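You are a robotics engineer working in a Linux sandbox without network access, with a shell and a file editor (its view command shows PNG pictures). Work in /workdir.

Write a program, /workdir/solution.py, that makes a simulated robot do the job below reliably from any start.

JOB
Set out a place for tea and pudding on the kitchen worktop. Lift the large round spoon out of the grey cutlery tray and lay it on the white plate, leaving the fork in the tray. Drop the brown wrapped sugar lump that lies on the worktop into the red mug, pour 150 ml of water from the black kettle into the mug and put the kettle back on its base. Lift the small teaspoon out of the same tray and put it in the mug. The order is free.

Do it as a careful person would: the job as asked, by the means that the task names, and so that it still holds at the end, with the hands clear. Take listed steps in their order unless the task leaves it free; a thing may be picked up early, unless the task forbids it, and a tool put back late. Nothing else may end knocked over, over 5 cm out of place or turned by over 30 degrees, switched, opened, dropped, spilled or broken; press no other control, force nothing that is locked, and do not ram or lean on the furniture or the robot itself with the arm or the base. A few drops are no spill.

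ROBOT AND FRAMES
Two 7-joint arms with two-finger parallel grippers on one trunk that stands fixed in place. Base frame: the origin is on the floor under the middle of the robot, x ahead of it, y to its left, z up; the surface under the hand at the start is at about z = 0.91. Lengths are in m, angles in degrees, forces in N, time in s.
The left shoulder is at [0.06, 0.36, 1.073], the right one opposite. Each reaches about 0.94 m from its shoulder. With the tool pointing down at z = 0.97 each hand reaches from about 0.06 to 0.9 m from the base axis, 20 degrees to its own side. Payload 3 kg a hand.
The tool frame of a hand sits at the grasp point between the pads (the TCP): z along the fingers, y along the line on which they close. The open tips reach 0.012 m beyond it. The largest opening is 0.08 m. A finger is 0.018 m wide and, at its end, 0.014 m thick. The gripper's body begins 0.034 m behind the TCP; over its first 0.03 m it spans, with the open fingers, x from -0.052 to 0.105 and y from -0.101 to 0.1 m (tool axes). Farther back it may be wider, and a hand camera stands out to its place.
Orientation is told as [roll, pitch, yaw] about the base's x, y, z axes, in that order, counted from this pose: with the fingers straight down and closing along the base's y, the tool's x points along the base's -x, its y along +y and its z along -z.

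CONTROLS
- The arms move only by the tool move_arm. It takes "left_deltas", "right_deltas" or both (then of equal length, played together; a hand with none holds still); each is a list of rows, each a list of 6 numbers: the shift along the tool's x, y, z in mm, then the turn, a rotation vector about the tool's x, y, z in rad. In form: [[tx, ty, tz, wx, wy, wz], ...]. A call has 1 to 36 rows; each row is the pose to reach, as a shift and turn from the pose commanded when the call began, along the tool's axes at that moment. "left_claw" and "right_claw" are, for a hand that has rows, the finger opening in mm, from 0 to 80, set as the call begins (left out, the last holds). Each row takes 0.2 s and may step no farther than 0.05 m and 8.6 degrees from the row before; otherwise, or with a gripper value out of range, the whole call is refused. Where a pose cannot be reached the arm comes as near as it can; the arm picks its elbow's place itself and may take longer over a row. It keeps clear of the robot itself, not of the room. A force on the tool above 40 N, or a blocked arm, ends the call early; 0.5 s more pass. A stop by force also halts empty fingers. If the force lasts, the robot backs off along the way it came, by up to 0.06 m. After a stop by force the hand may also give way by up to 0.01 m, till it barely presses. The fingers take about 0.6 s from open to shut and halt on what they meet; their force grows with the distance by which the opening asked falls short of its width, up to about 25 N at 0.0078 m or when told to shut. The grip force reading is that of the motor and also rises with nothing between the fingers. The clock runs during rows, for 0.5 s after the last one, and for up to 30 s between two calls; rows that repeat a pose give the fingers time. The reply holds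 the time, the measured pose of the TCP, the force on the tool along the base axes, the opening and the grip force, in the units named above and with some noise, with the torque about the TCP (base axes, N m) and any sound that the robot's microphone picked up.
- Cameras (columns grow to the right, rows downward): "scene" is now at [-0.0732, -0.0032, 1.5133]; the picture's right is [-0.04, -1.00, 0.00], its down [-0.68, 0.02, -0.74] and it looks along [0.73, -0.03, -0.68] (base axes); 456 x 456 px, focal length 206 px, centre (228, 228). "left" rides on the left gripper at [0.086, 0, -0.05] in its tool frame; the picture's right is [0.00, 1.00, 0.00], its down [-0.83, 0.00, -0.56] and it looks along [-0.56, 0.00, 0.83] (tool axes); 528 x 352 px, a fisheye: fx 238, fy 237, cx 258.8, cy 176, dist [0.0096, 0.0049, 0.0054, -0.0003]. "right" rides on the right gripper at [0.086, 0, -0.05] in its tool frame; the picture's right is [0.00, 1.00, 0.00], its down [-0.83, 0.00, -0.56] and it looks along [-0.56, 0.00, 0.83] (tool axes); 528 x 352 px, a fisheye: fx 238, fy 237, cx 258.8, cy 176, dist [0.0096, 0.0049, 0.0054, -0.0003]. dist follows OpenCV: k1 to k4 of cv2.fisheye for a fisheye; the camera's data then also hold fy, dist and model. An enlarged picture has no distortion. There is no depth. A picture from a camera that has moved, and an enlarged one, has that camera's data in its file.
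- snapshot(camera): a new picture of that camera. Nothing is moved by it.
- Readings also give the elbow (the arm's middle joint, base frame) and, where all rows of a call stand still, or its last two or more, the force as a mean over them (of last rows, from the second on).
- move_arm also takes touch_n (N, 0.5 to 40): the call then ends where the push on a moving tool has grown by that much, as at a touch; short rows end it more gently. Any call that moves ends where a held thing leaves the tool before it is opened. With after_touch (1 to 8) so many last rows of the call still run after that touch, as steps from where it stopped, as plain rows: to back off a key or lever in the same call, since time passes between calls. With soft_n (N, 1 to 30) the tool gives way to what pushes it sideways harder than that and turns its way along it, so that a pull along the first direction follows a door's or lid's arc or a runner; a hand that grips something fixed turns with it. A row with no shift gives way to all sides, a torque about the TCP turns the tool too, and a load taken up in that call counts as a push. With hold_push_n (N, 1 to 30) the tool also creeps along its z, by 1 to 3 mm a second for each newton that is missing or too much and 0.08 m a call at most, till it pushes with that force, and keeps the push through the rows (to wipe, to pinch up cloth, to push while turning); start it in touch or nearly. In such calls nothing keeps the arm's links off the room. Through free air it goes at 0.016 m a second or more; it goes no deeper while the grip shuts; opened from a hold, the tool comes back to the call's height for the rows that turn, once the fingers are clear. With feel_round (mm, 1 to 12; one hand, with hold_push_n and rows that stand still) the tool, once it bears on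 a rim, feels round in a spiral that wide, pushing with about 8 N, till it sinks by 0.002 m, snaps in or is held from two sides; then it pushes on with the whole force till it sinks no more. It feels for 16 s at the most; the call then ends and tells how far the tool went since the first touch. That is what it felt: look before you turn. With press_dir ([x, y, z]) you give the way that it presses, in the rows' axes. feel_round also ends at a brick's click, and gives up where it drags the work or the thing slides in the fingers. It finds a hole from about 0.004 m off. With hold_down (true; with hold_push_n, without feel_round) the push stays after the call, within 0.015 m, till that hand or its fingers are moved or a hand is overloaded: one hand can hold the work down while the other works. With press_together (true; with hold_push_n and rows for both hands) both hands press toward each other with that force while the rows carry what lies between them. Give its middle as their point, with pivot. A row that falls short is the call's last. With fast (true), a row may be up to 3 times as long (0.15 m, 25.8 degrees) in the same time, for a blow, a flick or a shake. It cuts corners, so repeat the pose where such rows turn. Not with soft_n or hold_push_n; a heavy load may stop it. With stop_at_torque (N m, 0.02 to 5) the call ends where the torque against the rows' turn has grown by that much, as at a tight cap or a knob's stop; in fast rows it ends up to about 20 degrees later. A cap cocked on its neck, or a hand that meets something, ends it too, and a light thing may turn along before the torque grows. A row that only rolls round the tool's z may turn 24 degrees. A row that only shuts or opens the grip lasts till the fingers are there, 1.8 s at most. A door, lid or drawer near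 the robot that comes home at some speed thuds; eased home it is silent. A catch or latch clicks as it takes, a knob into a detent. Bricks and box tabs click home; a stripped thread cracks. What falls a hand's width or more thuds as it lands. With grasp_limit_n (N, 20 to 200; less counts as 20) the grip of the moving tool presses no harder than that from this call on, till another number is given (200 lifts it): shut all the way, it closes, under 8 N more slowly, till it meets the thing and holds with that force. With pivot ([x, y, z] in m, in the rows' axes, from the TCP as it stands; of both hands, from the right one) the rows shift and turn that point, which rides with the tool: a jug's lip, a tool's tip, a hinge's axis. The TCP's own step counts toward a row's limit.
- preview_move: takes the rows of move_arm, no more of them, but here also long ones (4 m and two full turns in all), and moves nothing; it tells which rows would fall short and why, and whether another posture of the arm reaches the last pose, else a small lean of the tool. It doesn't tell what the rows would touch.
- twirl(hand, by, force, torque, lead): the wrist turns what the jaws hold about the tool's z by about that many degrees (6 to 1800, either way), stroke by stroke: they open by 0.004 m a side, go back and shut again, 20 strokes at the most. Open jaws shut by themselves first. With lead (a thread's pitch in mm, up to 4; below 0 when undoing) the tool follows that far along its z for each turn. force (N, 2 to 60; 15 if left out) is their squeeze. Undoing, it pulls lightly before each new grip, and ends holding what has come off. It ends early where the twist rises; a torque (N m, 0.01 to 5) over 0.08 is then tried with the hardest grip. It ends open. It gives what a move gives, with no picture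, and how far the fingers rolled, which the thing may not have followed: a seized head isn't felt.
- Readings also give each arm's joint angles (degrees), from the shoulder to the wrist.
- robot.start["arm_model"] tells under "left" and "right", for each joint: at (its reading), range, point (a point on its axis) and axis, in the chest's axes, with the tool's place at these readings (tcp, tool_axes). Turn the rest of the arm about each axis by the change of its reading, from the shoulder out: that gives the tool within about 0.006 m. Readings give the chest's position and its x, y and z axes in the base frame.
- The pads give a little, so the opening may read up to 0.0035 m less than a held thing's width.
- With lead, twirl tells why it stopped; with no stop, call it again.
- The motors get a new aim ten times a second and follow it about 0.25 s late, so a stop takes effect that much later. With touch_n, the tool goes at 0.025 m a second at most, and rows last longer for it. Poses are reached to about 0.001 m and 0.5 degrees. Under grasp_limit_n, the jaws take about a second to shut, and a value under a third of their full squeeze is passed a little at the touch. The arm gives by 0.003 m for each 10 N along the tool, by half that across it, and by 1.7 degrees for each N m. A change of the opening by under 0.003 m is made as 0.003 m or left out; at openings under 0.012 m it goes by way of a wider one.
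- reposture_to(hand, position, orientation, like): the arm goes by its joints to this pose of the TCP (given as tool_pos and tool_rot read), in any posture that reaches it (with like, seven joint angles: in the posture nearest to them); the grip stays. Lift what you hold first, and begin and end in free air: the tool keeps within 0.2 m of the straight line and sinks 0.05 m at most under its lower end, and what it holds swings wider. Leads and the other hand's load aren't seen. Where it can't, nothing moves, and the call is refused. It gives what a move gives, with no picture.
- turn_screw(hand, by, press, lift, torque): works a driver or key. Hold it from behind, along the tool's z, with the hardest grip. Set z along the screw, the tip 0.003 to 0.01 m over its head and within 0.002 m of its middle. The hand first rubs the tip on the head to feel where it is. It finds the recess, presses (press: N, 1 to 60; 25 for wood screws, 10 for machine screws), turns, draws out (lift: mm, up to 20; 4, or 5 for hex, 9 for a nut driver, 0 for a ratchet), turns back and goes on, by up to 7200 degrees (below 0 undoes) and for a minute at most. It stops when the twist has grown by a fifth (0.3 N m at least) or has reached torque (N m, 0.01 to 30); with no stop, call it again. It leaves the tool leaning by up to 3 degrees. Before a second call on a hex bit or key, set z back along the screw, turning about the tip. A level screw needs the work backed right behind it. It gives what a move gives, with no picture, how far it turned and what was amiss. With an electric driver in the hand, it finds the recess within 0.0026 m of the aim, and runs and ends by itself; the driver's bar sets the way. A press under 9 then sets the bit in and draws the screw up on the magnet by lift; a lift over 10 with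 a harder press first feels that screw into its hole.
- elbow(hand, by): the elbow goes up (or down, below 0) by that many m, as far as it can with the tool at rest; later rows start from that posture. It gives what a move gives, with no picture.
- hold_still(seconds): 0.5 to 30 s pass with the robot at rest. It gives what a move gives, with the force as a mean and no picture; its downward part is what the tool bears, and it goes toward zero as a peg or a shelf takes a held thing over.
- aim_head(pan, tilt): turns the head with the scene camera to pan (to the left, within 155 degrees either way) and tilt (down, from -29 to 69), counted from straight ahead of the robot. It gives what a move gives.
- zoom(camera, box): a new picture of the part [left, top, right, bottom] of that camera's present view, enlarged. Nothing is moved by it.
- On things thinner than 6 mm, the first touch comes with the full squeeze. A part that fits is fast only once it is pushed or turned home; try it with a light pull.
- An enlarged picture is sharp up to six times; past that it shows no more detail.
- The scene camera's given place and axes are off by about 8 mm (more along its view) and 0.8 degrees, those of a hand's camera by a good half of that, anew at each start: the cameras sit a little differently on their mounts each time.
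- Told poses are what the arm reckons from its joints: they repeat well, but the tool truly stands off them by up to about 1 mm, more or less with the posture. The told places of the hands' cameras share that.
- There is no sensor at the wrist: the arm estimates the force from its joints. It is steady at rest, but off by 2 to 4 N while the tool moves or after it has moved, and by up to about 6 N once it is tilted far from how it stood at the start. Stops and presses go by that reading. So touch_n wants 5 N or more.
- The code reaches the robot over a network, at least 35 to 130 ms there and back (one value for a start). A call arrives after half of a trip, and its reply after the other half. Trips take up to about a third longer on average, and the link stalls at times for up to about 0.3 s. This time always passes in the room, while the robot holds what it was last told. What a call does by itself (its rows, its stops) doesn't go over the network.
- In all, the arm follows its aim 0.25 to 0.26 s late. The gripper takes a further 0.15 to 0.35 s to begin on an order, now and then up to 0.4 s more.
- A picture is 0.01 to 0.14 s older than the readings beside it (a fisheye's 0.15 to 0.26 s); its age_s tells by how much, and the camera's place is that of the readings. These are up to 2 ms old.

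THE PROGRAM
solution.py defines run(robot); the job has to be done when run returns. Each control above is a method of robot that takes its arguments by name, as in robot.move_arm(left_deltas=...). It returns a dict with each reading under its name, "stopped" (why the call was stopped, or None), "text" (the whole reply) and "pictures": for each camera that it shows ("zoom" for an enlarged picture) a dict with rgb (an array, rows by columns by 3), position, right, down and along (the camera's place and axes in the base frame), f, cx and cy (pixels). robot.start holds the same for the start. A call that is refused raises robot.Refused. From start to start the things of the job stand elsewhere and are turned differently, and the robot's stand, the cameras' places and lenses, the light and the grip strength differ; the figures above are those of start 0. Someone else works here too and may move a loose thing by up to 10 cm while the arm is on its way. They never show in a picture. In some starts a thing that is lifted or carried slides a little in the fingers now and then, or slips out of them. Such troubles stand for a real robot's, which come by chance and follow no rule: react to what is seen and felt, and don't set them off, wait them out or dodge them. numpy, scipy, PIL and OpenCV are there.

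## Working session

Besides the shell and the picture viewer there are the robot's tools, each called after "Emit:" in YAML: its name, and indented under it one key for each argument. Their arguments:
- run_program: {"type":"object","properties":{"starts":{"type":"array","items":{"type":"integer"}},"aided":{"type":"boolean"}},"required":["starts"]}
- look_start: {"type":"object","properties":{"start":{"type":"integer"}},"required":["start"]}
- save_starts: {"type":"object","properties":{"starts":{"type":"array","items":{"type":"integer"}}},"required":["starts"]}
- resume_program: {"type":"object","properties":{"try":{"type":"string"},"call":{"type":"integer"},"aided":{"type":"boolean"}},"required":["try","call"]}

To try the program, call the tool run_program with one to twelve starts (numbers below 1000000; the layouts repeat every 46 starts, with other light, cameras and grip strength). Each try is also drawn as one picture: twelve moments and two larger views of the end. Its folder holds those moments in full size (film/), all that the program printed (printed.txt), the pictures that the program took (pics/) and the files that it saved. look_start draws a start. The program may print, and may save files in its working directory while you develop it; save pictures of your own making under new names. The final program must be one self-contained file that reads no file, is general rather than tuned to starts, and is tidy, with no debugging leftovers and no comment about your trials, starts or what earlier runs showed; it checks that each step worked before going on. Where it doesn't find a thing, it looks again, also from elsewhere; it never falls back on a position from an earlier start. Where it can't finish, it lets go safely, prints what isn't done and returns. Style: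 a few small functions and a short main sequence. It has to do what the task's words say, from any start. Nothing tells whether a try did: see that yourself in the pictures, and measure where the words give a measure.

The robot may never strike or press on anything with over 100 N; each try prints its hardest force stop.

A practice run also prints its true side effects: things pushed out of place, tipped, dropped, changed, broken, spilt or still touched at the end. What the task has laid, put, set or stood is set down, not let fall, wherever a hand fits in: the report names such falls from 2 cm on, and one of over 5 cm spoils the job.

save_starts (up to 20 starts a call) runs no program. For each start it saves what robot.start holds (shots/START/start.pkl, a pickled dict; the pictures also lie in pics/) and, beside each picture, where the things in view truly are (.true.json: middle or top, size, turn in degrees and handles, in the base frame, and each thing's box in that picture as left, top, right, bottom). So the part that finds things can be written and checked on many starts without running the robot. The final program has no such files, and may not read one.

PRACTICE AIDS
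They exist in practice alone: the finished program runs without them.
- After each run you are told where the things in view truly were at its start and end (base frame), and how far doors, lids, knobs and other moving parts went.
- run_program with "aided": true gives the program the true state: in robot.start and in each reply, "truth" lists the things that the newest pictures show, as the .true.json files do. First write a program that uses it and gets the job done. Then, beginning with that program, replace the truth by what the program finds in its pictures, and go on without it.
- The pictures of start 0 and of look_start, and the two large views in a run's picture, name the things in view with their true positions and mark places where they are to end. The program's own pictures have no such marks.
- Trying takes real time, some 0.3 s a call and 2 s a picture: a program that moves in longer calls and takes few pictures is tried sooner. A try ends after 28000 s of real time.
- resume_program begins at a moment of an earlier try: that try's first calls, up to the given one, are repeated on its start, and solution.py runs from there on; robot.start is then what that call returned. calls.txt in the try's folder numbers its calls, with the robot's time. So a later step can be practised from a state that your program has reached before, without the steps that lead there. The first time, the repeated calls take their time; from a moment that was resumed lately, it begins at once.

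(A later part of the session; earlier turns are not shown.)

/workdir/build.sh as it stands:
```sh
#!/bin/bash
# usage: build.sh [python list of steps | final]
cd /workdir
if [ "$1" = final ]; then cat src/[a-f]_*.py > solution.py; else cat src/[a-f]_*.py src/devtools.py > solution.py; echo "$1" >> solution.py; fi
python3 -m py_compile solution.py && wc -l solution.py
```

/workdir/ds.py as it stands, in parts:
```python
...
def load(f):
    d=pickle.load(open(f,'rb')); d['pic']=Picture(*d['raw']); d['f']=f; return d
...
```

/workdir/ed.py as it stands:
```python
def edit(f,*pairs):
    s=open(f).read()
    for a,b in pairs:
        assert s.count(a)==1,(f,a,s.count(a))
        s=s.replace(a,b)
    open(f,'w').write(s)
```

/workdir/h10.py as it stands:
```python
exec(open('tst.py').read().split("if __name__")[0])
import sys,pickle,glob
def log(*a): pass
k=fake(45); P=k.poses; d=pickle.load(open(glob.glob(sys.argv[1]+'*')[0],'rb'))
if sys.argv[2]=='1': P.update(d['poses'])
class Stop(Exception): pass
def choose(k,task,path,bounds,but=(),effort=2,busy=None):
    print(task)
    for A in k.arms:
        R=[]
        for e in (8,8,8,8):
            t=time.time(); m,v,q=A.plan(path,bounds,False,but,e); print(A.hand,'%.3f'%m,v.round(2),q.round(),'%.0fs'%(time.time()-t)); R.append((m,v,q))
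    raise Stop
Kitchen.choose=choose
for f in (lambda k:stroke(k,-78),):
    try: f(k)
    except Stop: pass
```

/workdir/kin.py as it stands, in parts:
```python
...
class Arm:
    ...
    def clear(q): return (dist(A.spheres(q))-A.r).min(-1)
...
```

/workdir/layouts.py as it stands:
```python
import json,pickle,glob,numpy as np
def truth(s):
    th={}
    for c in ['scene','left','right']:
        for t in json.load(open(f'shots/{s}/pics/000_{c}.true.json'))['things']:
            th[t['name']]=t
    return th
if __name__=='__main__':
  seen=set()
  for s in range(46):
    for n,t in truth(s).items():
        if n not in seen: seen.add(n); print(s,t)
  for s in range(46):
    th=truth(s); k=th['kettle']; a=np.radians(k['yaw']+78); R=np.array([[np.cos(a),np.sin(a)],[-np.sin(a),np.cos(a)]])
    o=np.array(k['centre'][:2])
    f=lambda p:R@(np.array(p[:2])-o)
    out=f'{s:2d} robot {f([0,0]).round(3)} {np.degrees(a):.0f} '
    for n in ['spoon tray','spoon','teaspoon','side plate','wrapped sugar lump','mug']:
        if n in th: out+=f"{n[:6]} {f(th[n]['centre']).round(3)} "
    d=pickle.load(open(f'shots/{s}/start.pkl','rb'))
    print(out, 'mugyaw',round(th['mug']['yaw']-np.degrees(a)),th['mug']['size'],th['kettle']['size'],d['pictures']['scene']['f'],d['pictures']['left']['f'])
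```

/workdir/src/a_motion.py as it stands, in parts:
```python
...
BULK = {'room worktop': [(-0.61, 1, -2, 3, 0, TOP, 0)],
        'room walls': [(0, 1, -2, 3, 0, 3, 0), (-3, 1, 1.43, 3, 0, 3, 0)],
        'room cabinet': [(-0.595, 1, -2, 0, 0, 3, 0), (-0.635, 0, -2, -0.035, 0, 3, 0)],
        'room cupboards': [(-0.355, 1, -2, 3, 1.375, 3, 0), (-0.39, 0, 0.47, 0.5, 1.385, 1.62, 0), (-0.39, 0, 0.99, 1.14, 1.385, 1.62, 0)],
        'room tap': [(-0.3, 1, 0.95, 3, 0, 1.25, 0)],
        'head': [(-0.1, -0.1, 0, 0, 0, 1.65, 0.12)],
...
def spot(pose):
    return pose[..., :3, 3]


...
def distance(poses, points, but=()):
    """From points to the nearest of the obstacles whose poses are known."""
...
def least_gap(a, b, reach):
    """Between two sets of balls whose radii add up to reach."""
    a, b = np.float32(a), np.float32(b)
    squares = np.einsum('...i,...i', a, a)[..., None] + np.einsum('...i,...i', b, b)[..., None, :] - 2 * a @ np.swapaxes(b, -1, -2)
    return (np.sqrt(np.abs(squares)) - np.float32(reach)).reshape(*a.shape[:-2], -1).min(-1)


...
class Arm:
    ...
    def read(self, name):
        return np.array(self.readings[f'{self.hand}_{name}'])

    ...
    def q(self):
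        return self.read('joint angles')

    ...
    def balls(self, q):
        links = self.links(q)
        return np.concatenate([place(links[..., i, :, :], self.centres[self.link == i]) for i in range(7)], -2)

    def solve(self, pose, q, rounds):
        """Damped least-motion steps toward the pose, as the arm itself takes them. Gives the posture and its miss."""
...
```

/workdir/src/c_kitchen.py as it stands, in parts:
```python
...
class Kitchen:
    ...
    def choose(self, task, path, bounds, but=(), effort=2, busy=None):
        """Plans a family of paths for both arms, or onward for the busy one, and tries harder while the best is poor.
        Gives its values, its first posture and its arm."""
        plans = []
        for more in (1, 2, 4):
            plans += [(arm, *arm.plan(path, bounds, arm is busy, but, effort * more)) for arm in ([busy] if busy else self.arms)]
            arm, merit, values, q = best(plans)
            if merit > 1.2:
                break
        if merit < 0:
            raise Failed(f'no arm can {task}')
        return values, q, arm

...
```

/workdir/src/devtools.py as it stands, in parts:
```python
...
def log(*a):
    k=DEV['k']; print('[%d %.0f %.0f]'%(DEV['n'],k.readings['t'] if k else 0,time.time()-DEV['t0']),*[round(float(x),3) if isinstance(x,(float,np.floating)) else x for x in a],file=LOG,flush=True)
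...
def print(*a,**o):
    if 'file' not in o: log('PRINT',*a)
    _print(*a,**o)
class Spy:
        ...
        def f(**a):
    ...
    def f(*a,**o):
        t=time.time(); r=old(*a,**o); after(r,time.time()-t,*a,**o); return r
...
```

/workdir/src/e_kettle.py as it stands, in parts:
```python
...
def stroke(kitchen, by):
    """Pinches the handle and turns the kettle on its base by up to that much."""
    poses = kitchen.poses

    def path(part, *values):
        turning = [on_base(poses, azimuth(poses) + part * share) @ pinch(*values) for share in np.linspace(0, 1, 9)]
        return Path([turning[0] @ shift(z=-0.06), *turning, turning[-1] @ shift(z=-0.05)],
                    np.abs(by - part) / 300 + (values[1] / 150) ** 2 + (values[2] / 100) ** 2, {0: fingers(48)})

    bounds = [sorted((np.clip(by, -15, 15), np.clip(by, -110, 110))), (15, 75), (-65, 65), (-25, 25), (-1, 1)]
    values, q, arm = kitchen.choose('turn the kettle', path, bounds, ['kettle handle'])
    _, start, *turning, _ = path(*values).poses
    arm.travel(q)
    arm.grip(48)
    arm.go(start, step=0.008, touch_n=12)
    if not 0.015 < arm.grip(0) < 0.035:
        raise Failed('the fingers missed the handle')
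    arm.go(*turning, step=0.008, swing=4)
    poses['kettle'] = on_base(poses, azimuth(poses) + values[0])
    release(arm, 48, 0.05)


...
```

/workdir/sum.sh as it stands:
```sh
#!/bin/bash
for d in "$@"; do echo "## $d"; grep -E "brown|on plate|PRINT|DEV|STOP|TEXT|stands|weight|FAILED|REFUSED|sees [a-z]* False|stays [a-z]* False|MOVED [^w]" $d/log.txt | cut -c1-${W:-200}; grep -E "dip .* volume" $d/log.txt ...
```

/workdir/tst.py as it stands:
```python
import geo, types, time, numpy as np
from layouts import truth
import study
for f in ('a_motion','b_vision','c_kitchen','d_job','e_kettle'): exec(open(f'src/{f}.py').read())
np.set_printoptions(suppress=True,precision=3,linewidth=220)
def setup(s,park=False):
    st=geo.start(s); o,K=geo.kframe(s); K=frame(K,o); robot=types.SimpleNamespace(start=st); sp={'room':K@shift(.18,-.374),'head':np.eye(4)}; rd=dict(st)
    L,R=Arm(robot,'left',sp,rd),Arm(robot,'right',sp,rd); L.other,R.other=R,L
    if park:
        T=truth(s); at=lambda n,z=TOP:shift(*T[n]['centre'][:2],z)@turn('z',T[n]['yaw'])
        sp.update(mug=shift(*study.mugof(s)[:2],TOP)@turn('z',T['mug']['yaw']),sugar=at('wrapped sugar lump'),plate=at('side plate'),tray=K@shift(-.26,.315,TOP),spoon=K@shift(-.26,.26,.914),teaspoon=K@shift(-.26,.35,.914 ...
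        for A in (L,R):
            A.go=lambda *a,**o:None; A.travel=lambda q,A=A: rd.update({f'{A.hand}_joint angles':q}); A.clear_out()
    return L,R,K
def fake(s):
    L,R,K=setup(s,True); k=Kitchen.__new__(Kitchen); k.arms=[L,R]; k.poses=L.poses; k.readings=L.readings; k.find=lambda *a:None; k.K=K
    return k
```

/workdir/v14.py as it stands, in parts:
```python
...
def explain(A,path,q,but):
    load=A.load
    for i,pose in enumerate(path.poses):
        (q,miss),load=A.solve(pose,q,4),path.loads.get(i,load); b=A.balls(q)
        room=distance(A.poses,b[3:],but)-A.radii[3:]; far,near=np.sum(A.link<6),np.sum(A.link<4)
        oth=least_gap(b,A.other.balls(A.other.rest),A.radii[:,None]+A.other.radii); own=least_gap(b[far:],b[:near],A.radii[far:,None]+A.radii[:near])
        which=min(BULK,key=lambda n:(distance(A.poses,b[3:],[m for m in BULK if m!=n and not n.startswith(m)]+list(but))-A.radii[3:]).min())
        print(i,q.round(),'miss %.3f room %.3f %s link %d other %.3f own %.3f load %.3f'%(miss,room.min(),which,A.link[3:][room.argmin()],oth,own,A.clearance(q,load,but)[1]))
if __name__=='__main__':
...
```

```bash
cd /workdir; export OMP_NUM_THREADS=1; sed -e "s/(15, 75), (-65, 65), (-25, 25)/(-25, 75), (-100, 100), (-50, 50)/" src/e_kettle.py > mine/e_try.py; sed -e "s/^def log(\*a): pass/def log(*a): pass\nexec(open('mine\/e_try.py').read())/; s/for A in k.arms:/for A in k.arms[:1]:/; s/(8,8,8,8)/(8,8,8,8,8,8)/" h10.py > h11.py; (python3 h11.py runs/039_start45/d166 0 > mine/a.txt & python3 h11.py runs/039_start45/d166 1 > mine/b.txt; wait); cat mine/a.txt mine/b.txt
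```

```text
turn the kettle
left -0.048 [-34.65  18.37  75.64  19.23   0.25] [ 19.  51. -25.  55. -56.  39. -16.] 6s
left -0.049 [-65.18  14.82  74.1   18.59   0.64] [  2.  49.   7.  55. -81.  48.  -9.] 6s
left -0.047 [-15.59 -24.92  66.66  -6.97   0.6 ] [  9.  55.  -1.  42. -65.  61.  19.] 6s
left -0.046 [-26.18  16.32  74.49  18.56   0.35] [ 24.  53. -35.  56. -45.  36. -17.] 6s
left -0.047 [-17.34  14.97  70.55  19.87   0.94] [ 21.  52. -31.  56. -43.  37. -19.] 6s
left -0.049 [-55.4  -25.    62.1   -4.47   0.11] [ 25.  54. -38.  53. -30.  45.  10.] 6s
turn the kettle
left -0.048 [-78.   -25.    66.42  -4.42   0.8 ] [  7.  50.   1.  51. -70.  57.  24.] 6s
left -0.049 [-26.81 -24.99  56.27  -5.11   0.95] [ 15.  50. -18.  51. -40.  49.   8.] 6s
left -0.045 [-15.08  16.25  72.5   19.06   0.76] [ 19.  51. -26.  56. -51.  39. -17.] 6s
left -0.044 [-16.31  17.64  73.31  18.33   0.37] [ 15.  51. -17.  53. -59.  43. -17.] 6s
left -0.046 [-16.54  16.01  68.2   19.57   0.75] [ 18.  52. -25.  53. -44.  41. -22.] 6s
left -0.044 [-24.15  18.04  73.96  17.41   0.74] [ 20.  53. -27.  53. -51.  41. -18.] 6s
```

```bash
cd /workdir; python3 - <<'E'
from ed import edit
edit('src/c_kitchen.py',("        if merit < 0:\n","        if merit < (-0.004 if busy else 0):\n"))
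E
./build.sh ''
```

```text
1411 solution.py
```

Emit:
run_program:
  starts: [31,3,12,17]
  aided: true

```text
start 31: the program crashed; ended at 678 s after 327 calls; force stops 0; side effects: none; picture: runs/040_start31/film.png
truly, at the start (base frame, m): spoon middle [0.4, 0.025, 0.917], turned 0.0 degrees; side plate middle [0.371, -0.214, 0.921], turned -165.0 degrees; wrapped sugar lump middle [0.543, -0.412, 0.916], turned 16.0 degrees; mug middle [0.487, -0.553, 0.956], turned 21.0 degrees; kettle middle [0.666, -0.264, 1.03], turned -78.0 degrees; teaspoon middle [0.4, 0.115, 0.917], turned 0.0 degrees; kettle lid middle [0.661, -0.239, 1.136], turned to -0.0 degrees (shut 0.0, open 82.0); spoon tray middle [0.4, 0.08, 0.925], turned 90.0 degrees
truly, at the end (base frame, m): spoon middle [0.4, 0.025, 0.917], turned 0.0 degrees; side plate middle [0.371, -0.214, 0.921], turned -165.0 degrees; mug middle [0.482, -0.544, 0.956], turned 12.0 degrees; kettle middle [0.633, -0.224, 1.03], turned 149.0 degrees; teaspoon middle [0.445, -0.555, 0.976], turned 22.0 degrees; cutlery drawer middle [0.448, -0.34, 0.797], slid to 0.0 (shut 0.0, open 0.42); kettle base middle [0.66, -0.235, 0.921], turned -78.0 degrees; portion drawer middle [0.443, -0.34, 0.673], slid to 0.0 (shut 0.0, open 0.42); kettle lid middle [0.655, -0.237, 1.136], turned to -0.0 degrees (shut 0.0, open 82.0); tap lever middle [0.623, 0.426, 1.064], turned to -0.0 degrees (shut 0.0, open 28.0); dish cloth middle [0.608, 0.505, 0.997], its own corners [[0.633, 0.47, 0.944], [0.598, 0.556, 0.957], [0.579, 0.551, 0.958], [0.611, 0.464, 0.945]], 20% lying open; kettle switch middle [0.66, -0.133, 0.948], turned to 0.0 degrees (shut 0.0, open 14.0)
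truly, parts that move: kettle lid turns from 0 (shut) to 82 (open) degrees: -0 at the start, -0 to -0 on the way, -0 at the end; glass cupboard door turns from 0 (shut) to 95 (open) degrees: 0 at the start, 0 to 0 on the way, 0 at the end; tap lever turns from 0 (shut) to 28 (open) degrees: -0 at the start, -0 to -0 on the way, -0 at the end; kettle switch turns from 0 (shut) to 14 (open) degrees: 0 at the start, 0 to 0 on the way, 0 at the end; cutlery drawer slides from 0 (shut) to 420 (open) mm: 0 at the start, 0 to 0 on the way, 0 at the end; dishwasher start key slides from 0 (shut) to 3 (open) mm: -0 at the start, -0 to -0 on the way, -0 at the end; portion drawer slides from 0 (shut) to 420 (open) mm: 0 at the start, 0 to 0 on the way, 0 at the end; plate cupboard door turns from 0 (shut) to 95 (open) degrees: 0 at the start, 0 to 0 on the way, 0 at the end
too slow

start 3: the program ran to its end; ended at 664 s after 364 calls; force stops 0; side effects: none; picture: runs/040_start3/film.png
truly, at the start (base frame, m): spoon middle [0.6, 0.325, 0.917], turned 0.0 degrees; side plate middle [0.632, 0.149, 0.921], turned 86.0 degrees; wrapped sugar lump middle [0.604, -0.182, 0.916], turned -59.0 degrees; mug middle [0.697, -0.254, 0.956], turned -117.0 degrees; kettle middle [0.866, 0.036, 1.03], turned -78.0 degrees; teaspoon middle [0.6, 0.415, 0.917], turned 0.0 degrees; spoon tray middle [0.6, 0.38, 0.925], turned 90.0 degrees; kettle lid middle [0.861, 0.061, 1.136], turned to -0.0 degrees (shut 0.0, open 82.0); fork middle [0.6, 0.465, 0.917], turned 0.0 degrees; kettle switch middle [0.78, -0.007, 0.948], turned to 0.0 degrees (shut 0.0, open 14.0)
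truly, at the end (base frame, m): spoon middle [0.631, 0.135, 0.933], turned 90.0 degrees; side plate middle [0.632, 0.149, 0.921], turned 86.0 degrees; mug middle [0.681, -0.231, 0.956], turned -110.0 degrees; kettle middle [0.829, 0.071, 1.03], turned 171.0 degrees; teaspoon middle [0.687, -0.224, 0.971], turned 116.0 degrees; dishwasher eco key middle [0.448, 0.55, 0.835], slid to -0.0 (shut 0.0, open 0.003); dishwasher rinse key middle [0.448, 0.474, 0.835], slid to -0.0 (shut 0.0, open 0.003); fork middle [0.6, 0.465, 0.917], turned 0.0 degrees; spoon tray middle [0.6, 0.38, 0.925], turned 90.0 degrees
truly, parts that move: kettle lid turns from 0 (shut) to 82 (open) degrees: -0 at the start, -0 to -0 on the way, -0 at the end; kettle switch turns from 0 (shut) to 14 (open) degrees: 0 at the start, 0 to 0 on the way, 0 at the end; dishwasher eco key slides from 0 (shut) to 3 (open) mm: -0 at the start, -0 to -0 on the way, -0 at the end; dishwasher rinse key slides from 0 (shut) to 3 (open) mm: -0 at the start, -0 to -0 on the way, -0 at the end; drinks cupboard door turns from 0 (shut) to 105 (open) degrees: 0 at the start, 0 to 0 on the way, 0 at the end; cutlery drawer slides from 0 (shut) to 420 (open) mm: 0 at the start, 0 to 0 on the way, 0 at the end; portion drawer slides from 0 (shut) to 420 (open) mm: 0 at the start, 0 to 0 on the way, 0 at the end; dishwasher start key slides from 0 (shut) to 3 (open) mm: -0 at the start, -0 to -0 on the way, -0 at the end

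start 12: the program crashed; ended at 668 s after 348 calls; force stops 0; side effects: mug was pushed out of place; picture: runs/040_start12/film.png
truly, at the start (base frame, m): spoon middle [0.4, 0.125, 0.917], turned 0.0 degrees; side plate middle [0.311, -0.089, 0.921], turned -8.0 degrees; wrapped sugar lump middle [0.371, -0.448, 0.916], turned 84.0 degrees; mug middle [0.418, -0.273, 0.956], turned 32.0 degrees; kettle middle [0.666, -0.164, 1.03], turned -78.0 degrees; teaspoon middle [0.4, 0.215, 0.917], turned 0.0 degrees; kettle lid middle [0.661, -0.139, 1.136], turned to -0.0 degrees (shut 0.0, open 82.0); spoon tray middle [0.4, 0.18, 0.925], turned 90.0 degrees
truly, at the end (base frame, m): spoon middle [0.4, 0.125, 0.917], turned 0.0 degrees; side plate middle [0.332, -0.034, 0.921], turned -7.0 degrees; wrapped sugar lump middle [0.371, -0.448, 0.916], turned 84.0 degrees; mug middle [0.369, -0.247, 0.956], turned 33.0 degrees; kettle middle [0.632, -0.119, 1.03], turned 146.0 degrees; teaspoon middle [0.4, 0.215, 0.917], turned 0.0 degrees; cutlery drawer middle [0.448, -0.24, 0.797], slid to 0.0 (shut 0.0, open 0.42); kettle base middle [0.66, -0.135, 0.921], turned -78.0 degrees; kettle lid middle [0.653, -0.133, 1.136], turned to -0.0 degrees (shut 0.0, open 82.0); portion drawer middle [0.443, -0.24, 0.673], slid to 0.0 (shut 0.0, open 0.42); kettle switch middle [0.663, -0.028, 0.948], turned to 0.0 degrees (shut 0.0, open 14.0)
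truly, parts that move: kettle lid turns from 0 (shut) to 82 (open) degrees: -0 at the start, -0 to -0 on the way, -0 at the end; tap lever turns from 0 (shut) to 28 (open) degrees: -0 at the start, -0 to -0 on the way, -0 at the end; kettle switch turns from 0 (shut) to 14 (open) degrees: 0 at the start, 0 to 0 on the way, 0 at the end; cutlery drawer slides from 0 (shut) to 420 (open) mm: 0 at the start, 0 to 0 on the way, 0 at the end; portion drawer slides from 0 (shut) to 420 (open) mm: 0 at the start, 0 to 0 on the way, 0 at the end; plate cupboard door turns from 0 (shut) to 95 (open) degrees: 0 at the start, 0 to 0 on the way, 0 at the end; glass cupboard door turns from 0 (shut) to 95 (open) degrees: 0 at the start, 0 to 0 on the way, 0 at the end
the left arm refuses its way
the left arm refuses its way
the left arm refuses its way
too slow

start 17: the program ran to its end; ended at 674 s after 345 calls; force stops 0; side effects: none; picture: runs/040_start17/film.png
truly, at the start (base frame, m): spoon middle [0.5, 0.025, 0.917], turned 0.0 degrees; side plate middle [0.5, -0.188, 0.921], turned -7.0 degrees; wrapped sugar lump middle [0.629, -0.492, 0.916], turned -127.0 degrees; mug middle [0.456, -0.57, 0.956], turned 179.0 degrees; kettle middle [0.766, -0.264, 1.03], turned -78.0 degrees; teaspoon middle [0.5, 0.115, 0.917], turned 0.0 degrees; spoon tray middle [0.5, 0.08, 0.925], turned 90.0 degrees
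truly, at the end (base frame, m): spoon middle [0.499, -0.176, 0.934], turned -94.0 degrees; side plate middle [0.5, -0.188, 0.921], turned -7.0 degrees; mug middle [0.453, -0.547, 0.956], turned 177.0 degrees; kettle middle [0.74, -0.207, 1.03], turned 127.0 degrees; teaspoon middle [0.465, -0.554, 0.971], turned 33.0 degrees; tap lever middle [0.723, 0.426, 1.064], turned to -0.0 degrees (shut 0.0, open 28.0); dish cloth middle [0.708, 0.505, 0.997], its own corners [[0.733, 0.47, 0.944], [0.698, 0.556, 0.957], [0.679, 0.551, 0.958], [0.711, 0.464, 0.945]], 20% lying open
truly, parts that move: tap lever turns from 0 (shut) to 28 (open) degrees: -0 at the start, -0 to -0 on the way, -0 at the end; kettle lid turns from 0 (shut) to 82 (open) degrees: -0 at the start, -0 to -0 on the way, -0 at the end; kettle switch turns from 0 (shut) to 14 (open) degrees: 0 at the start, 0 to 0 on the way, 0 at the end; cutlery drawer slides from 0 (shut) to 420 (open) mm: 0 at the start, 0 to 0 on the way, 0 at the end; portion drawer slides from 0 (shut) to 420 (open) mm: 0 at the start, 0 to 0 on the way, 0 at the end; fridge door turns from 0 (shut) to 105 (open) degrees: 0 at the start, 0 to 0 on the way, 0 at the end; dishwasher start key slides from 0 (shut) to 3 (open) mm: -0 at the start, -0 to -0 on the way, -0 at the end; dishwasher rinse key slides from 0 (shut) to 3 (open) mm: -0 at the start, -0 to -0 on the way, -0 at the end
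```

```bash
cd /workdir; ./sum.sh runs/040_start{31,3,17}; grep -h -E "DONE|near base|seized" runs/040_start{31,3,17}/log.txt | cut -c1-170
```

```text
## runs/040_start31
[102 236 366] weight 2.0 -11.1
[194 408 798] stands [-1.8 -0.5  0.1] [-0.4 -0.6 -0.2]
[239 489 879] brown 0.276
[272 571 989] DEVIATES move_arm right from [ 23.8  13.6  36.5 128.7 -36.2  37.6 -93.6] want [   6.9  -54.3  -12.1  158.7  -10.    74.8 -202.6] got [  16.1  -56.5  -19.3  158.2  -16.5   76.9 -195.9] ga
[278 591 1006] MOVED teaspoon [0.354, -0.388, 0.982] [0.341, -0.393, 0.977] 27.0 26.0 tool at 0.06
[327 676 1100] MOVED teaspoon [0.449, -0.555, 0.979] [0.445, -0.555, 0.976] 27.0 22.0 tool at 0.042
75.5/3.5:0 79.0/3.5:0 82.5/3.5:0 86.0/3.5:0 89.5/3.5:2 93.0/3.5:39 93.8/3.3:73 94.7/3.4:103 95.6/3.4:133 94.6/1.6:150 
## runs/040_start3
[111 214 236] weight 0.7 -12.7
[203 370 675] stands [-2.2  0.5 -0.7] [-0.4 -0.5  0.2]
[251 456 765] brown 0.214
[283 518 838] MOVED teaspoon [0.545, -0.01, 0.992] [0.541, -0.02, 0.98] 73.0 69.0 tool at 0.058
[319 579 919] MOVED mug [0.685, -0.237, 0.958] [0.681, -0.231, 0.956] -108.0 -110.0 tool at 0.068
[319 579 919] MOVED teaspoon [0.695, -0.236, 0.976] [0.687, -0.224, 0.971] 121.0 116.0 tool at 0.052
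[362 659 1009] on plate 0.863 0.017
75.5/3.5:0 79.0/3.5:0 82.5/3.5:0 86.0/3.5:0 89.5/3.5:2 93.0/3.5:43 93.5/2.9:73 94.7/3.4:113 94.4/2.0:132 94.3/1.4:149 
## runs/040_start17
[37 56 58] MOVED mug [0.419, -0.341, 0.958] [0.423, -0.345, 0.956] 176.0 177.0 tool at 0.069
[113 254 296] weight 0.1 -11.0
[205 415 741] stands [-2.7 -0.8  2.2] [-0.5 -0.5 -0. ]
[246 485 817] brown 0.186
[276 549 885] MOVED teaspoon [0.439, -0.345, 0.983] [0.435, -0.352, 0.971] 25.0 32.0 tool at 0.06
[342 666 1016] on plate 0.799 0.014
75.5/3.5:0 79.0/3.5:0 82.5/3.5:0 86.0/3.5:0 89.5/3.5:0 93.0/3.5:38 93.8/3.3:71 94.7/3.4:103 95.4/3.2:133 94.5/1.5:147 
[99 231 358] seized 0.54 err [-3.5  2.1  2.7] rot [ 0.   0.  -0.3]
[102 236 366] near base err [-5.7 -0.5  2.2] rot [-0.9  1.3 -0.2] true tilt [2.2 1.4] on base [-10.   -6.6  59.2] force [  4.2  -4.5 -11.1]
[187 395 781] near base err [-2.  -6.   2.2] rot [-2.  -0.4 -0.3] true tilt [0.4 0.5] on base [ -8.8 -14.3  51.5] force [ 2.3 -3.6 -6.7]
[190 400 788] near base err [-4.8 -1.   2.1] rot [-1.   0.7 -0.5] true tilt [-0.1  3. ] on base [ -6.2 -13.7  21.2] force [ 2.8 -5.2 -6. ]
[194 408 798] near base err [-5.3  1.   3.8] rot [-0.   0.7 -0.5] true tilt [-0.3  0.9] on base [-2.3 -6.5  6. ] force [ 2.4 -2.   0.3]
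[204 424 818] === DONE pour_water real 803s
[239 489 879] === DONE drop_sugar real 61s
[293 620 1031] === DONE stand_teaspoon real 152s
[108 209 229] seized 0.55 err [-2.5  0.8  1.7] rot [ 0.   0.  -0.3]
[111 214 236] near base err [-5.2  1.1  1.5] rot [-0.   1.4 -0.9] true tilt [2.8 1.2] on base [-10.6  -7.3  57.4] force [  2.1   0.8 -12.7]
[196 359 658] near base err [-1.9  3.8  1.9] rot [ 1.  -0.6 -1.2] true tilt [0.8 0.7] on base [ -7.9 -14.3  51.5] force [-1.   4.9 -9.8]
[199 364 666] near base err [-3.2  0.9  1.1] rot [-0.1  0.2 -0.6] true tilt [ 0.2 -0.3] on base [-2.9  1.8 20.3] force [-0.8  2.5 -8.2]
[203 370 675] near base err [-5.   1.7  1. ] rot [ 0.3  0.5 -0.1] true tilt [-0.1 -0.1] on base [-1.5  0.9  5. ] force [-0.4  4.5  1.7]
[215 389 699] === DONE pour_water real 684s
[251 456 765] === DONE drop_sugar real 67s
[288 527 846] === DONE stand_teaspoon real 81s
[328 596 942] === DONE return_mug real 96s
[362 659 1009] === DONE lay_spoon real 66s
[110 249 288] seized 0.49 err [ 1.1  3.2 -1.6] rot [0.  0.  0.4]
[113 254 296] near base err [ 2.7  3.8 -1.3] rot [ 0.3 -0.4  0.1] true tilt [ 1.5 -0.8] on base [-3.4 10.7 52.2] force [  2.4  -1.4 -11. ]
[198 404 727] near base err [ 3.1  4.5 -1.4] rot [ 0.5 -1.  -0.2] true tilt [-3.1  0.1] on base [ 1.3 -2.3 59.8] force [ 2.3 -0.7 -3.8]
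[201 409 733] near base err [1.6 3.6 0.8] rot [-0.1 -0.3  0.1] true tilt [-0.7 -0.6] on base [ 0.2  2.6 19.6] force [ 1.1 -1.3 -3.7]
[205 415 741] near base err [ 2.2  3.2 -1.3] rot [ 0.2 -1.1 -0. ] true tilt [-1.8 -0.3] on base [-0.5  0.5  7. ] force [1.6 0.1 6.6]
[216 432 763] === DONE pour_water real 752s
[246 485 817] === DONE drop_sugar real 54s
[282 559 895] === DONE stand_teaspoon real 78s
[310 604 951] === DONE return_mug real 55s
[342 666 1016] === DONE lay_spoon real 65s
```

```bash
cd /workdir; cut -c1-250 runs/040_start12/log.txt | grep -v "in hand\|stays mug True\|water " | head -90
```

```text
[14 14 14] ready
[17 16 25] survey [0.91, 0.76, 0.59, 0.85] plate [-4.  -3.2  0. ] tray [-7.1 -8.7  0. ] sugar [6.7 0.9 0. ] mug [-1.2  1.4  0. ] kettle [ 4.6 -0.2  0. ]
[22 28 34] sees mug True [0.68] err [1.3 0.8 0. ] rot [0.  0.  0.5]
[22 28 37] choose handle the mug left [1.48, 1.45] [132.08, 20.01, 0.45, -0.0, -0.0, -0.01, 0.02] 3s
[37 56 59] touch False short by [ 0.5  0.  -0.2] z 0.994
[38 58 61] grip left 0.0062
[38 58 61] choose carry the mug on left [1.58] [0.0, -0.0, 0.02, -0.0] 1s
[43 64 68] touch True short by [-0.7 -0.6  3.3] z 0.995
[54 82 83] sees mug True [0.74] err [1.7 1.3 0. ] rot [ 0.   0.  -0.3]
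[54 82 83] rim 0.846 2.0 206
[62 92 104] kettle 0.68 err [-0.8 -3.1  0. ] rot [0.  0.  1.5] z 0.926 base [0.66, -0.135, 0.921] true [ 660.2 -135.3  925.9]
[62 92 122] choose pour right [-0.06, 1.2] [139.39, -8.62, 99.94, -0.19, -0.02, -0.03, 0.05] 18s
[62 92 151] choose turn the kettle left [0.87, 0.76, 0.78, 0.81, 0.99, 0.87] [-106.52, 23.2, 64.05, 1.93, 0.82] 29s
[74 140 179] REFUSED reposture_to it found no way there; nothing moved {'hand': 'left', 'position': [0.6253512586596672, -0.24688780392960763, 1.1424909198778588], 'orientation': [63.32510328300196, 22.34261499674093, -78.34285366565912], 'like': [37
[75 140 179] REFUSED reposture_to it found no way there; nothing moved {'hand': 'left', 'position': [0.6253512586596672, -0.24688780392960763, 1.1424909198778588], 'orientation': [63.32510328300196, 22.34261499674093, -78.34285366565912], 'like': [37
[77 141 180] REFUSED reposture_to it found no way there; nothing moved {'hand': 'left', 'position': [0.6253512586596672, -0.24688780392960763, 1.1424909198778588], 'orientation': [63.32510328300196, 22.34261499674093, -78.34285366565912], 'like': [37
[79 142 181] REFUSED reposture_to it found no way there; nothing moved {'hand': 'left', 'position': [0.6253512586596672, -0.24688780392960763, 1.1424909198778588], 'orientation': [63.32510328300196, 22.34261499674093, -78.34285366565912], 'like': [37
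[81 144 182] REFUSED reposture_to it found no way there; nothing moved {'hand': 'left', 'position': [0.6253512586596672, -0.24688780392960763, 1.1424909198778588], 'orientation': [63.32510328300196, 22.34261499674093, -78.34285366565912], 'like': [37
[81 144 182] PRINT the left arm refuses its way
[92 160 197] survey [0.91, 0.76, 0.61, 0.83] plate [-4.  -3.2  0. ] tray [-7.1 -8.7  0. ] sugar [6.7 0.9 0. ] mug [1.7 1.3 0. ] kettle [-0.8 -3.1  0. ]
[97 167 202] sees mug True [0.76] err [1.8 1.2 0. ] rot [0.  0.  0.1]
[105 177 220] kettle 0.68 err [-1.5 -2.8  0. ] rot [0.  0.  0.2] z 0.926 base [0.66, -0.135, 0.921] true [ 660.2 -135.3  925.9]
[105 177 283] choose pour right [-0.07, 1.2, -0.06, 1.19, -0.06, 1.2] [147.94, -8.57, 109.34, -0.59, 0.05, 0.0, 0.02] 63s
[105 177 309] choose turn the kettle right [0.96, 0.92, 0.94, 0.96, 0.91, 0.95] [-109.47, 39.95, 61.58, 21.43, -1.0] 26s
[111 218 336] grip right 0.0257
[112 218 345] DEVIATES move_arm right from [ 53.8   6.3 -55.1 123.7 -80.7 -14.4  21.6] want [ 67.3  26.8 -34.7  86.8 -27.  106.7  72.8] got [ 91.5  45.9 -72.8  88.8  -6.8 100.3  56.6] gap 0.051
[114 229 352] choose turn the kettle left [1.56, 1.55] [-24.52, 57.24, -0.68, 0.62, 0.98] 3s
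[128 258 373] grip left 0.023
[153 297 409] kettle 0.65 err [1.9 0.6 0. ] rot [ 0.   0.  -0.1] z 0.926 base [0.66, -0.135, 0.921] true [ 657.6 -134.6  926. ]
[161 317 425] survey [0.91, 0.76, 0.61, 0.83] plate [-4.  -3.2  0. ] tray [-7.1 -8.7  0. ] sugar [6.7 0.9 0. ] mug [1.8 1.2 0. ] kettle [1.9 0.6 0. ]
[161 317 430] choose lift the kettle right [-0.09, 1.2] [-8.59, 103.88, -0.32, 0.05, -0.09, 0.06] 5s
[167 335 443] grip right 0.0
[170 337 447] seized 0.52 err [ 0.1 -0.5 -1. ] rot [0. 0. 0.]
[173 342 454] near base err [-0.5 -1.  -0.5] rot [-0.2  0.4 -0.2] true tilt [3.7 1.8] on base [-18.6  -3.8  53.2] force [ -4.2  -0.1 -12.3]
[173 342 454] weight -0.4 -12.3
[173 342 469] choose carry the kettle on right [-0.0, -0.0, -0.0] [106.5, -1.0, 0.0, 0.1, 0.0] 15s
[180 372 498] tilt 75.5 dip 3.5 volume 0
[188 384 518] tilt 79.0 dip 3.5 volume 0
[196 397 539] tilt 82.5 dip 3.5 volume 0
[204 410 585] tilt 86.0 dip 3.5 volume 0
[212 422 642] tilt 89.5 dip 3.5 volume 1.88
[220 435 697] tilt 93.0 dip 3.5 volume 39.48
[228 448 749] tilt 93.753 dip 3.264 volume 73.32
[236 460 799] tilt 94.749 dip 3.369 volume 103.4
[244 473 846] tilt 95.56 dip 3.388 volume 131.6
[252 485 891] tilt 94.826 dip 1.912 volume 148.52
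[258 500 910] near base err [-1.2 -2.9 -1.1] rot [-0.8  0.  -0.3] true tilt [-2.2  0.1] on base [ -6.3 -11.4  53.3] force [-1.   2.5 -5.2]
[261 504 917] near base err [ 1.5 -1.3  0.5] rot [ 0.  -0.7 -0.3] true tilt [0.1 0.8] on base [-5.3 -1.4 20.4] force [-2.9  1.9 -4.5]
[265 510 924] near base err [-1.  -0.7  2.5] rot [ 0.1  0.5 -0.2] true tilt [-1.1  0.6] on base [-2.9 -2.5  6.4] force [-5.3 -0.9  2.4]
[265 510 924] stands [-0.6  0.9  1.5] [-0.4 -0.4 -0. ]
[276 525 942] kettle 0.63 err [1.8 1.  0. ] rot [ 0.   0.  -0.4] z 0.926 base [0.66, -0.135, 0.921] true [ 656.  -135.6  926. ]
[283 538 954] survey [0.91, 0.76, 0.62, 0.82] plate [-4.  -3.2  0. ] tray [-7.1 -8.7  0. ] sugar [6.7 0.9 0. ] mug [1.8 1.2 0. ] kettle [1.8 1.  0. ]
[288 546 960] sees sugar True [0.79] err [0.4 0.3 0. ] rot [0.  0.  2.1]
[288 546 987] choose handle the sugar left [1.16, 0.89, 1.15, 0.86, 1.24, 0.88] [174.98, 21.59, -0.0, 113.33, -14.94, -0.03, -0.01, 0.0] 27s
[295 580 1011] MOVED side plate [0.311, -0.089, 0.921] [0.332, -0.034, 0.921] -8.0 -7.0 tool at 0.333
[298 585 1014] REFUSED reposture_to it found no way there; nothing moved {'hand': 'left', 'position': [0.3764616110128995, -0.4110074308613768, 1.0178954425361892], 'orientation': [2.5444437451708134e-14, -21.590832976640076, -98.90708025255086], 'li
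[299 585 1014] REFUSED reposture_to it found no way there; nothing moved {'hand': 'left', 'position': [0.3764616110128995, -0.4110074308613768, 1.0178954425361892], 'orientation': [2.5444437451708134e-14, -21.590832976640076, -98.90708025255086], 'li
[301 586 1015] REFUSED reposture_to it found no way there; nothing moved {'hand': 'left', 'position': [0.3764616110128995, -0.4110074308613768, 1.0178954425361892], 'orientation': [2.5444437451708134e-14, -21.590832976640076, -98.90708025255086], 'li
[303 587 1016] REFUSED reposture_to it found no way there; nothing moved {'hand': 'left', 'position': [0.3764616110128995, -0.4110074308613768, 1.0178954425361892], 'orientation': [2.5444437451708134e-14, -21.590832976640076, -98.90708025255086], 'li
[306 589 1017] REFUSED reposture_to it found no way there; nothing moved {'hand': 'left', 'position': [0.3764616110128995, -0.4110074308613768, 1.0178954425361892], 'orientation': [2.5444437451708134e-14, -21.590832976640076, -98.90708025255086], 'li
[306 589 1017] PRINT the left arm refuses its way
[319 610 1034] sees mug True [0.76] err [1.8 1.1 0. ] rot [ 0.   0.  -0.4]
[319 610 1034] brown 0.022
[326 618 1042] survey [0.91, 0.76, 0.61, 0.83] plate [-5.3 -3.1  0. ] tray [-7.1 -8.7  0. ] sugar [0.4 0.3 0. ] mug [1.8 1.1 0. ] kettle [1.8 1.  0. ]
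[331 625 1048] sees sugar True [0.8] err [-0.2 -0.2  0. ] rot [  -0.    -0.  -178.4]
[331 625 1069] choose handle the sugar left [-0.04, 0.89, 1.18, 1.04, 1.18, 1.04] [-2.4, 22.72, -0.0, 145.42, -12.07, -0.02, 0.04, 0.03] 21s
[340 661 1094] REFUSED reposture_to it found no way there; nothing moved {'hand': 'left', 'position': [0.37569171286820213, -0.40987973649387366, 1.0172333533418372], 'orientation': [0.0, -22.717408708388955, -96.75188006888938], 'like': [52.51667315
[341 661 1094] REFUSED reposture_to it found no way there; nothing moved {'hand': 'left', 'position': [0.37569171286820213, -0.40987973649387366, 1.0172333533418372], 'orientation': [0.0, -22.717408708388955, -96.75188006888938], 'like': [52.51667315
[343 662 1096] REFUSED reposture_to it found no way there; nothing moved {'hand': 'left', 'position': [0.37569171286820213, -0.40987973649387366, 1.0172333533418372], 'orientation': [0.0, -22.717408708388955, -96.75188006888938], 'like': [52.51667315
[345 664 1098] REFUSED reposture_to it found no way there; nothing moved {'hand': 'left', 'position': [0.37569171286820213, -0.40987973649387366, 1.0172333533418372], 'orientation': [0.0, -22.717408708388955, -96.75188006888938], 'like': [52.51667315
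[347 666 1099] REFUSED reposture_to it found no way there; nothing moved {'hand': 'left', 'position': [0.37569171286820213, -0.40987973649387366, 1.0172333533418372], 'orientation': [0.0, -22.717408708388955, -96.75188006888938], 'like': [52.51667315
[347 666 1099] PRINT the left arm refuses its way
```

```bash
cd /workdir; export OMP_NUM_THREADS=1; grep -h REFUSED runs/0[234]*/log.txt | sed -E "s/.*reposture_to (.*) \{'hand': '(.*)', 'position': (\[[^]]*\]).*'like': (\[[^]]*\]).*/\1|\2|\3|\4/" | python3 -c "
import sys,numpy as np
np.set_printoptions(suppress=True,linewidth=200)
seen=set()
for l in sys.stdin:
    try: a,h,p,q=l.split('|'); s=str((a[:40],h,np.round(eval(p),2),np.round(eval(q))))
    except Exception: s=l[:200]
    if s not in seen: print(s); seen.add(s)
"; cat > h12.py <<'E'
exec(open('tst.py').read().split("if __name__")[0])
import sys,pickle,glob
k=fake(12); L,R=k.arms
print(L.points, L.axes, L.at, L.low,L.high, sep='\n'); print(R.rest,R.balls(R.rest)[:9])
E
python3 h12.py
```

```text
('it found no way there; nothing moved', 'left', array([0.7 , 0.03, 1.15]), array([  6.,  13.,  25., 106., -78.,  30.,   9.]))
('it found no way there; nothing moved', 'right', array([0.66, 0.01, 1.11]), array([ 13.,  15.,  24., 103., -46.,  41., -21.]))
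('it found no way there; nothing moved', 'right', array([ 0.36, -0.19,  1.49]), array([ 12., -33.,  30., 101., -47., 103., -20.]))
('it found no way there; nothing moved', 'left', array([ 0.63, -0.25,  1.14]), array([  38.,   67.,   66.,   41., -123.,   98.,  -24.]))
('it found no way there; nothing moved', 'left', array([ 0.38, -0.41,  1.02]), array([ 38.,  62.,  57.,  55., -41.,  61., -19.]))
('it found no way there; nothing moved', 'left', array([ 0.38, -0.41,  1.02]), array([ 53.,  50.,  22.,  61.,  -6.,  52., -29.]))
[[0.06  0.36  1.073]
 [0.06  0.36  1.073]
 [0.022 0.388 1.386]
 [0.081 0.332 1.398]
 [0.346 0.077 1.536]
 [0.346 0.077 1.536]
 [0.41  0.017 1.429]]
[[ 0.     0.    -1.   ]
 [ 0.601  0.799  0.   ]
 [ 0.119 -0.09  -0.989]
 [ 0.688  0.726  0.017]
 [-0.716  0.682 -0.147]
 [ 0.69   0.724  0.001]
 [-0.    -0.001  1.   ]]
[36.92 -8.59  6.62 90.06  0.96 98.5  43.62]
[ -80.  -58. -164.    6. -164.  -33. -209.]
[164.  99. 164. 174. 164. 179. 119.]
[ -1.109 -38.303   0.308 120.348   0.19   97.954  -2.262] [[ 0.06  -0.36   1.073]
 [ 0.06  -0.36   0.953]
 [ 0.06  -0.36   0.833]
 [-0.009 -0.359  1.16 ]
 [-0.057 -0.358  1.222]
 [-0.097 -0.357  1.271]
 [-0.072 -0.412  1.372]
 [-0.071 -0.357  1.372]
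 [-0.07  -0.302  1.372]]
```

```bash
cd /workdir; ls runs/040_start12/film | head -20; sed -n '70,82p;292,306p' runs/040_start12/calls.txt | tr '\n' ';'
```

```text
00_0s.png
01_16s.png
02_50s.png
03_75s.png
04_124s.png
05_158s.png
06_238s.png
07_296s.png
08_365s.png
09_458s.png
10_571s.png
11_668s.png
70 135.8 s reposture_to;71 137.5 s reposture_to;72 138.8 s reposture_to;73 140.1 s reposture_to;74 141.2 s reposture_to;75 142.5 s reposture_to;76 143.6 s reposture_to;77 145.2 s move_arm;78 147.9 s move_arm;79 150.7 s reposture_to;80 152.6 s reposture_to;81 154.1 s reposture_to;82 155.6 s reposture_to;292 585.0 s reposture_to;293 586.0 s reposture_to;294 587.2 s reposture_to;295 588.2 s reposture_to;296 589.1 s reposture_to;297 590.7 s move_arm;298 593.2 s move_arm;299 595.7 s reposture_to;300 597.7 s reposture_to;301 600.0 s reposture_to;302 601.7 s reposture_to;303 603.5 s reposture_to;304 605.2 s reposture_to;305 606.5 s reposture_to;306 607.5 s reposture_to;
```

```bash
cd /workdir; export OMP_NUM_THREADS=1; cat > h12.py <<'E'
exec(open('tst.py').read().split("if __name__")[0])
import sys,pickle,glob,re
for run in sorted(glob.glob('runs/0[234]*_start*')):
    try: lines=[l for l in open(run+'/log.txt') if 'REFUSED reposture' in l]
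    except Exception: continue
    seen=set()
    for l in lines:
        n=int(l[1:].split()[0]); a=eval(l[l.index('{'):]); q=np.array(a['like'])
        if str(q.round()) in seen: continue
        seen.add(str(q.round()))
        fs=[f for f in sorted(glob.glob(run+'/d*.pkl')) if int(f.split('/d')[-1][:3])<=n]
        k=fake(int(run.split('start')[1])%46); d=pickle.load(open(fs[-1],'rb')); k.poses.clear(); k.poses.update(d['poses']); A=k.arms[a['hand']=='right']
        o=A.other; o.rest=o.solve(d['tools'][o.hand],o.rest,30)[0]
        B=A.balls(q); out={}
        for name in k.poses:
            if any(b.startswith(name) for b in BULK):
                g=(distance({name:k.poses[name]},B)-A.radii)[3:]; out[name]=(round(float(g.min()),3),int(g.argmin()+3))
        print(run[5:],n,a['hand'],q.round(),{n:v for n,v in out.items() if v[0]<.08},'other %.3f'%least_gap(B,o.balls(o.rest),A.radii[:,None]+o.radii),spot(d['tools'][o.hand]))
E
python3 h12.py
```

```text
025_start0 123 left [  6.  13.  25. 106. -78.  30.   9.] {} other 0.420 [ 0.291 -0.55   1.298]
026_start64 32 right [ 13.  15.  24. 103. -46.  41. -21.] {} other 0.394 [0.334 0.549 1.298]
031_start3 72 right [ 12. -33.  30. 101. -47. 103. -20.] {'head': (0.061, 12)} other 0.256 [0.356 0.544 1.294]
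040_start12 74 left [  38.   67.   66.   41. -123.   98.  -24.] {'kettle': (0.063, 32)} other -0.067 [ 0.522 -0.204  1.17 ]
040_start12 298 left [ 38.  62.  57.  55. -41.  61. -19.] {'room': (0.058, 31), 'mug': (0.024, 32)} other -0.072 [ 0.408 -0.401  1.039]
040_start12 340 left [ 53.  50.  22.  61.  -6.  52. -29.] {'room': (0.06, 31), 'mug': (0.02, 32)} other -0.079 [ 0.389 -0.393  1.058]
```

```bash
cd /workdir; ls; wc -l src/*; cat build.sh; cat sum.sh
```

```text
__pycache__
build.sh
dev.py
dry.py
ds.py
e1.py
e2.py
e3.py
e4.py
e5.py
e6.py
ed.py
flow.py
flow2.py
flow3.py
flow4.py
flow5.py
g1.py
g2.py
g3.py
g4.py
g5.py
g6.py
g7.py
g8.py
g9.py
geo.py
h1.py
h10.py
h11.py
h12.py
h2.py
h3.py
h4.py
h5.py
h6.py
h7.py
h8.py
h9.py
kin.py
layouts.py
mine
mont.py
pics
plantest.py
reach.py
rect.py
room.py
runs
shots
solution.py
src
src_old
src_old2
src_old3
src_old4
start0
study.py
study2.py
study3.py
study4.py
study5.py
study6.py
study7.py
sum.sh
t1.py
t10.py
t2.py
t3.py
t4.py
t5.py
t6.py
t7.py
t8.py
t9.py
tst.py
v1.py
v10.py
v11.py
v12.py
v13.py
v14.py
v2.py
v3.py
v4.py
v5.py
v6.py
v7.py
v8.py
v9.py
vt.py
w1.py
w2.py
w3.py
w4.py
  372 src/a_motion.py
  209 src/b_vision.py
  142 src/c_kitchen.py
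  229 src/d_job.py
  135 src/devtools.py
  281 src/e_kettle.py
   41 src/exp1.py
   24 src/exp2.py
   42 src/f_main.py
   31 src/kdev.py
   19 src/x1.py
    9 src/x2.py
   16 src/x3.py
   22 src/x4.py
   27 src/x5.py
 1599 total
#!/bin/bash
# usage: build.sh [python list of steps | final]
cd /workdir
if [ "$1" = final ]; then cat src/[a-f]_*.py > solution.py; else cat src/[a-f]_*.py src/devtools.py > solution.py; echo "$1" >> solution.py; fi
python3 -m py_compile solution.py && wc -l solution.py
#!/bin/bash
for d in "$@"; do echo "## $d"; grep -E "brown|on plate|PRINT|DEV|STOP|TEXT|stands|weight|FAILED|REFUSED|sees [a-z]* False|stays [a-z]* False|MOVED [^w]" $d/log.txt | cut -c1-${W:-200}; grep -E "dip .* volume" $d/log.txt | awk '{printf "%.1f/%.1f:%.0f ",$5,$7,$9} END {print ""}'; done
```

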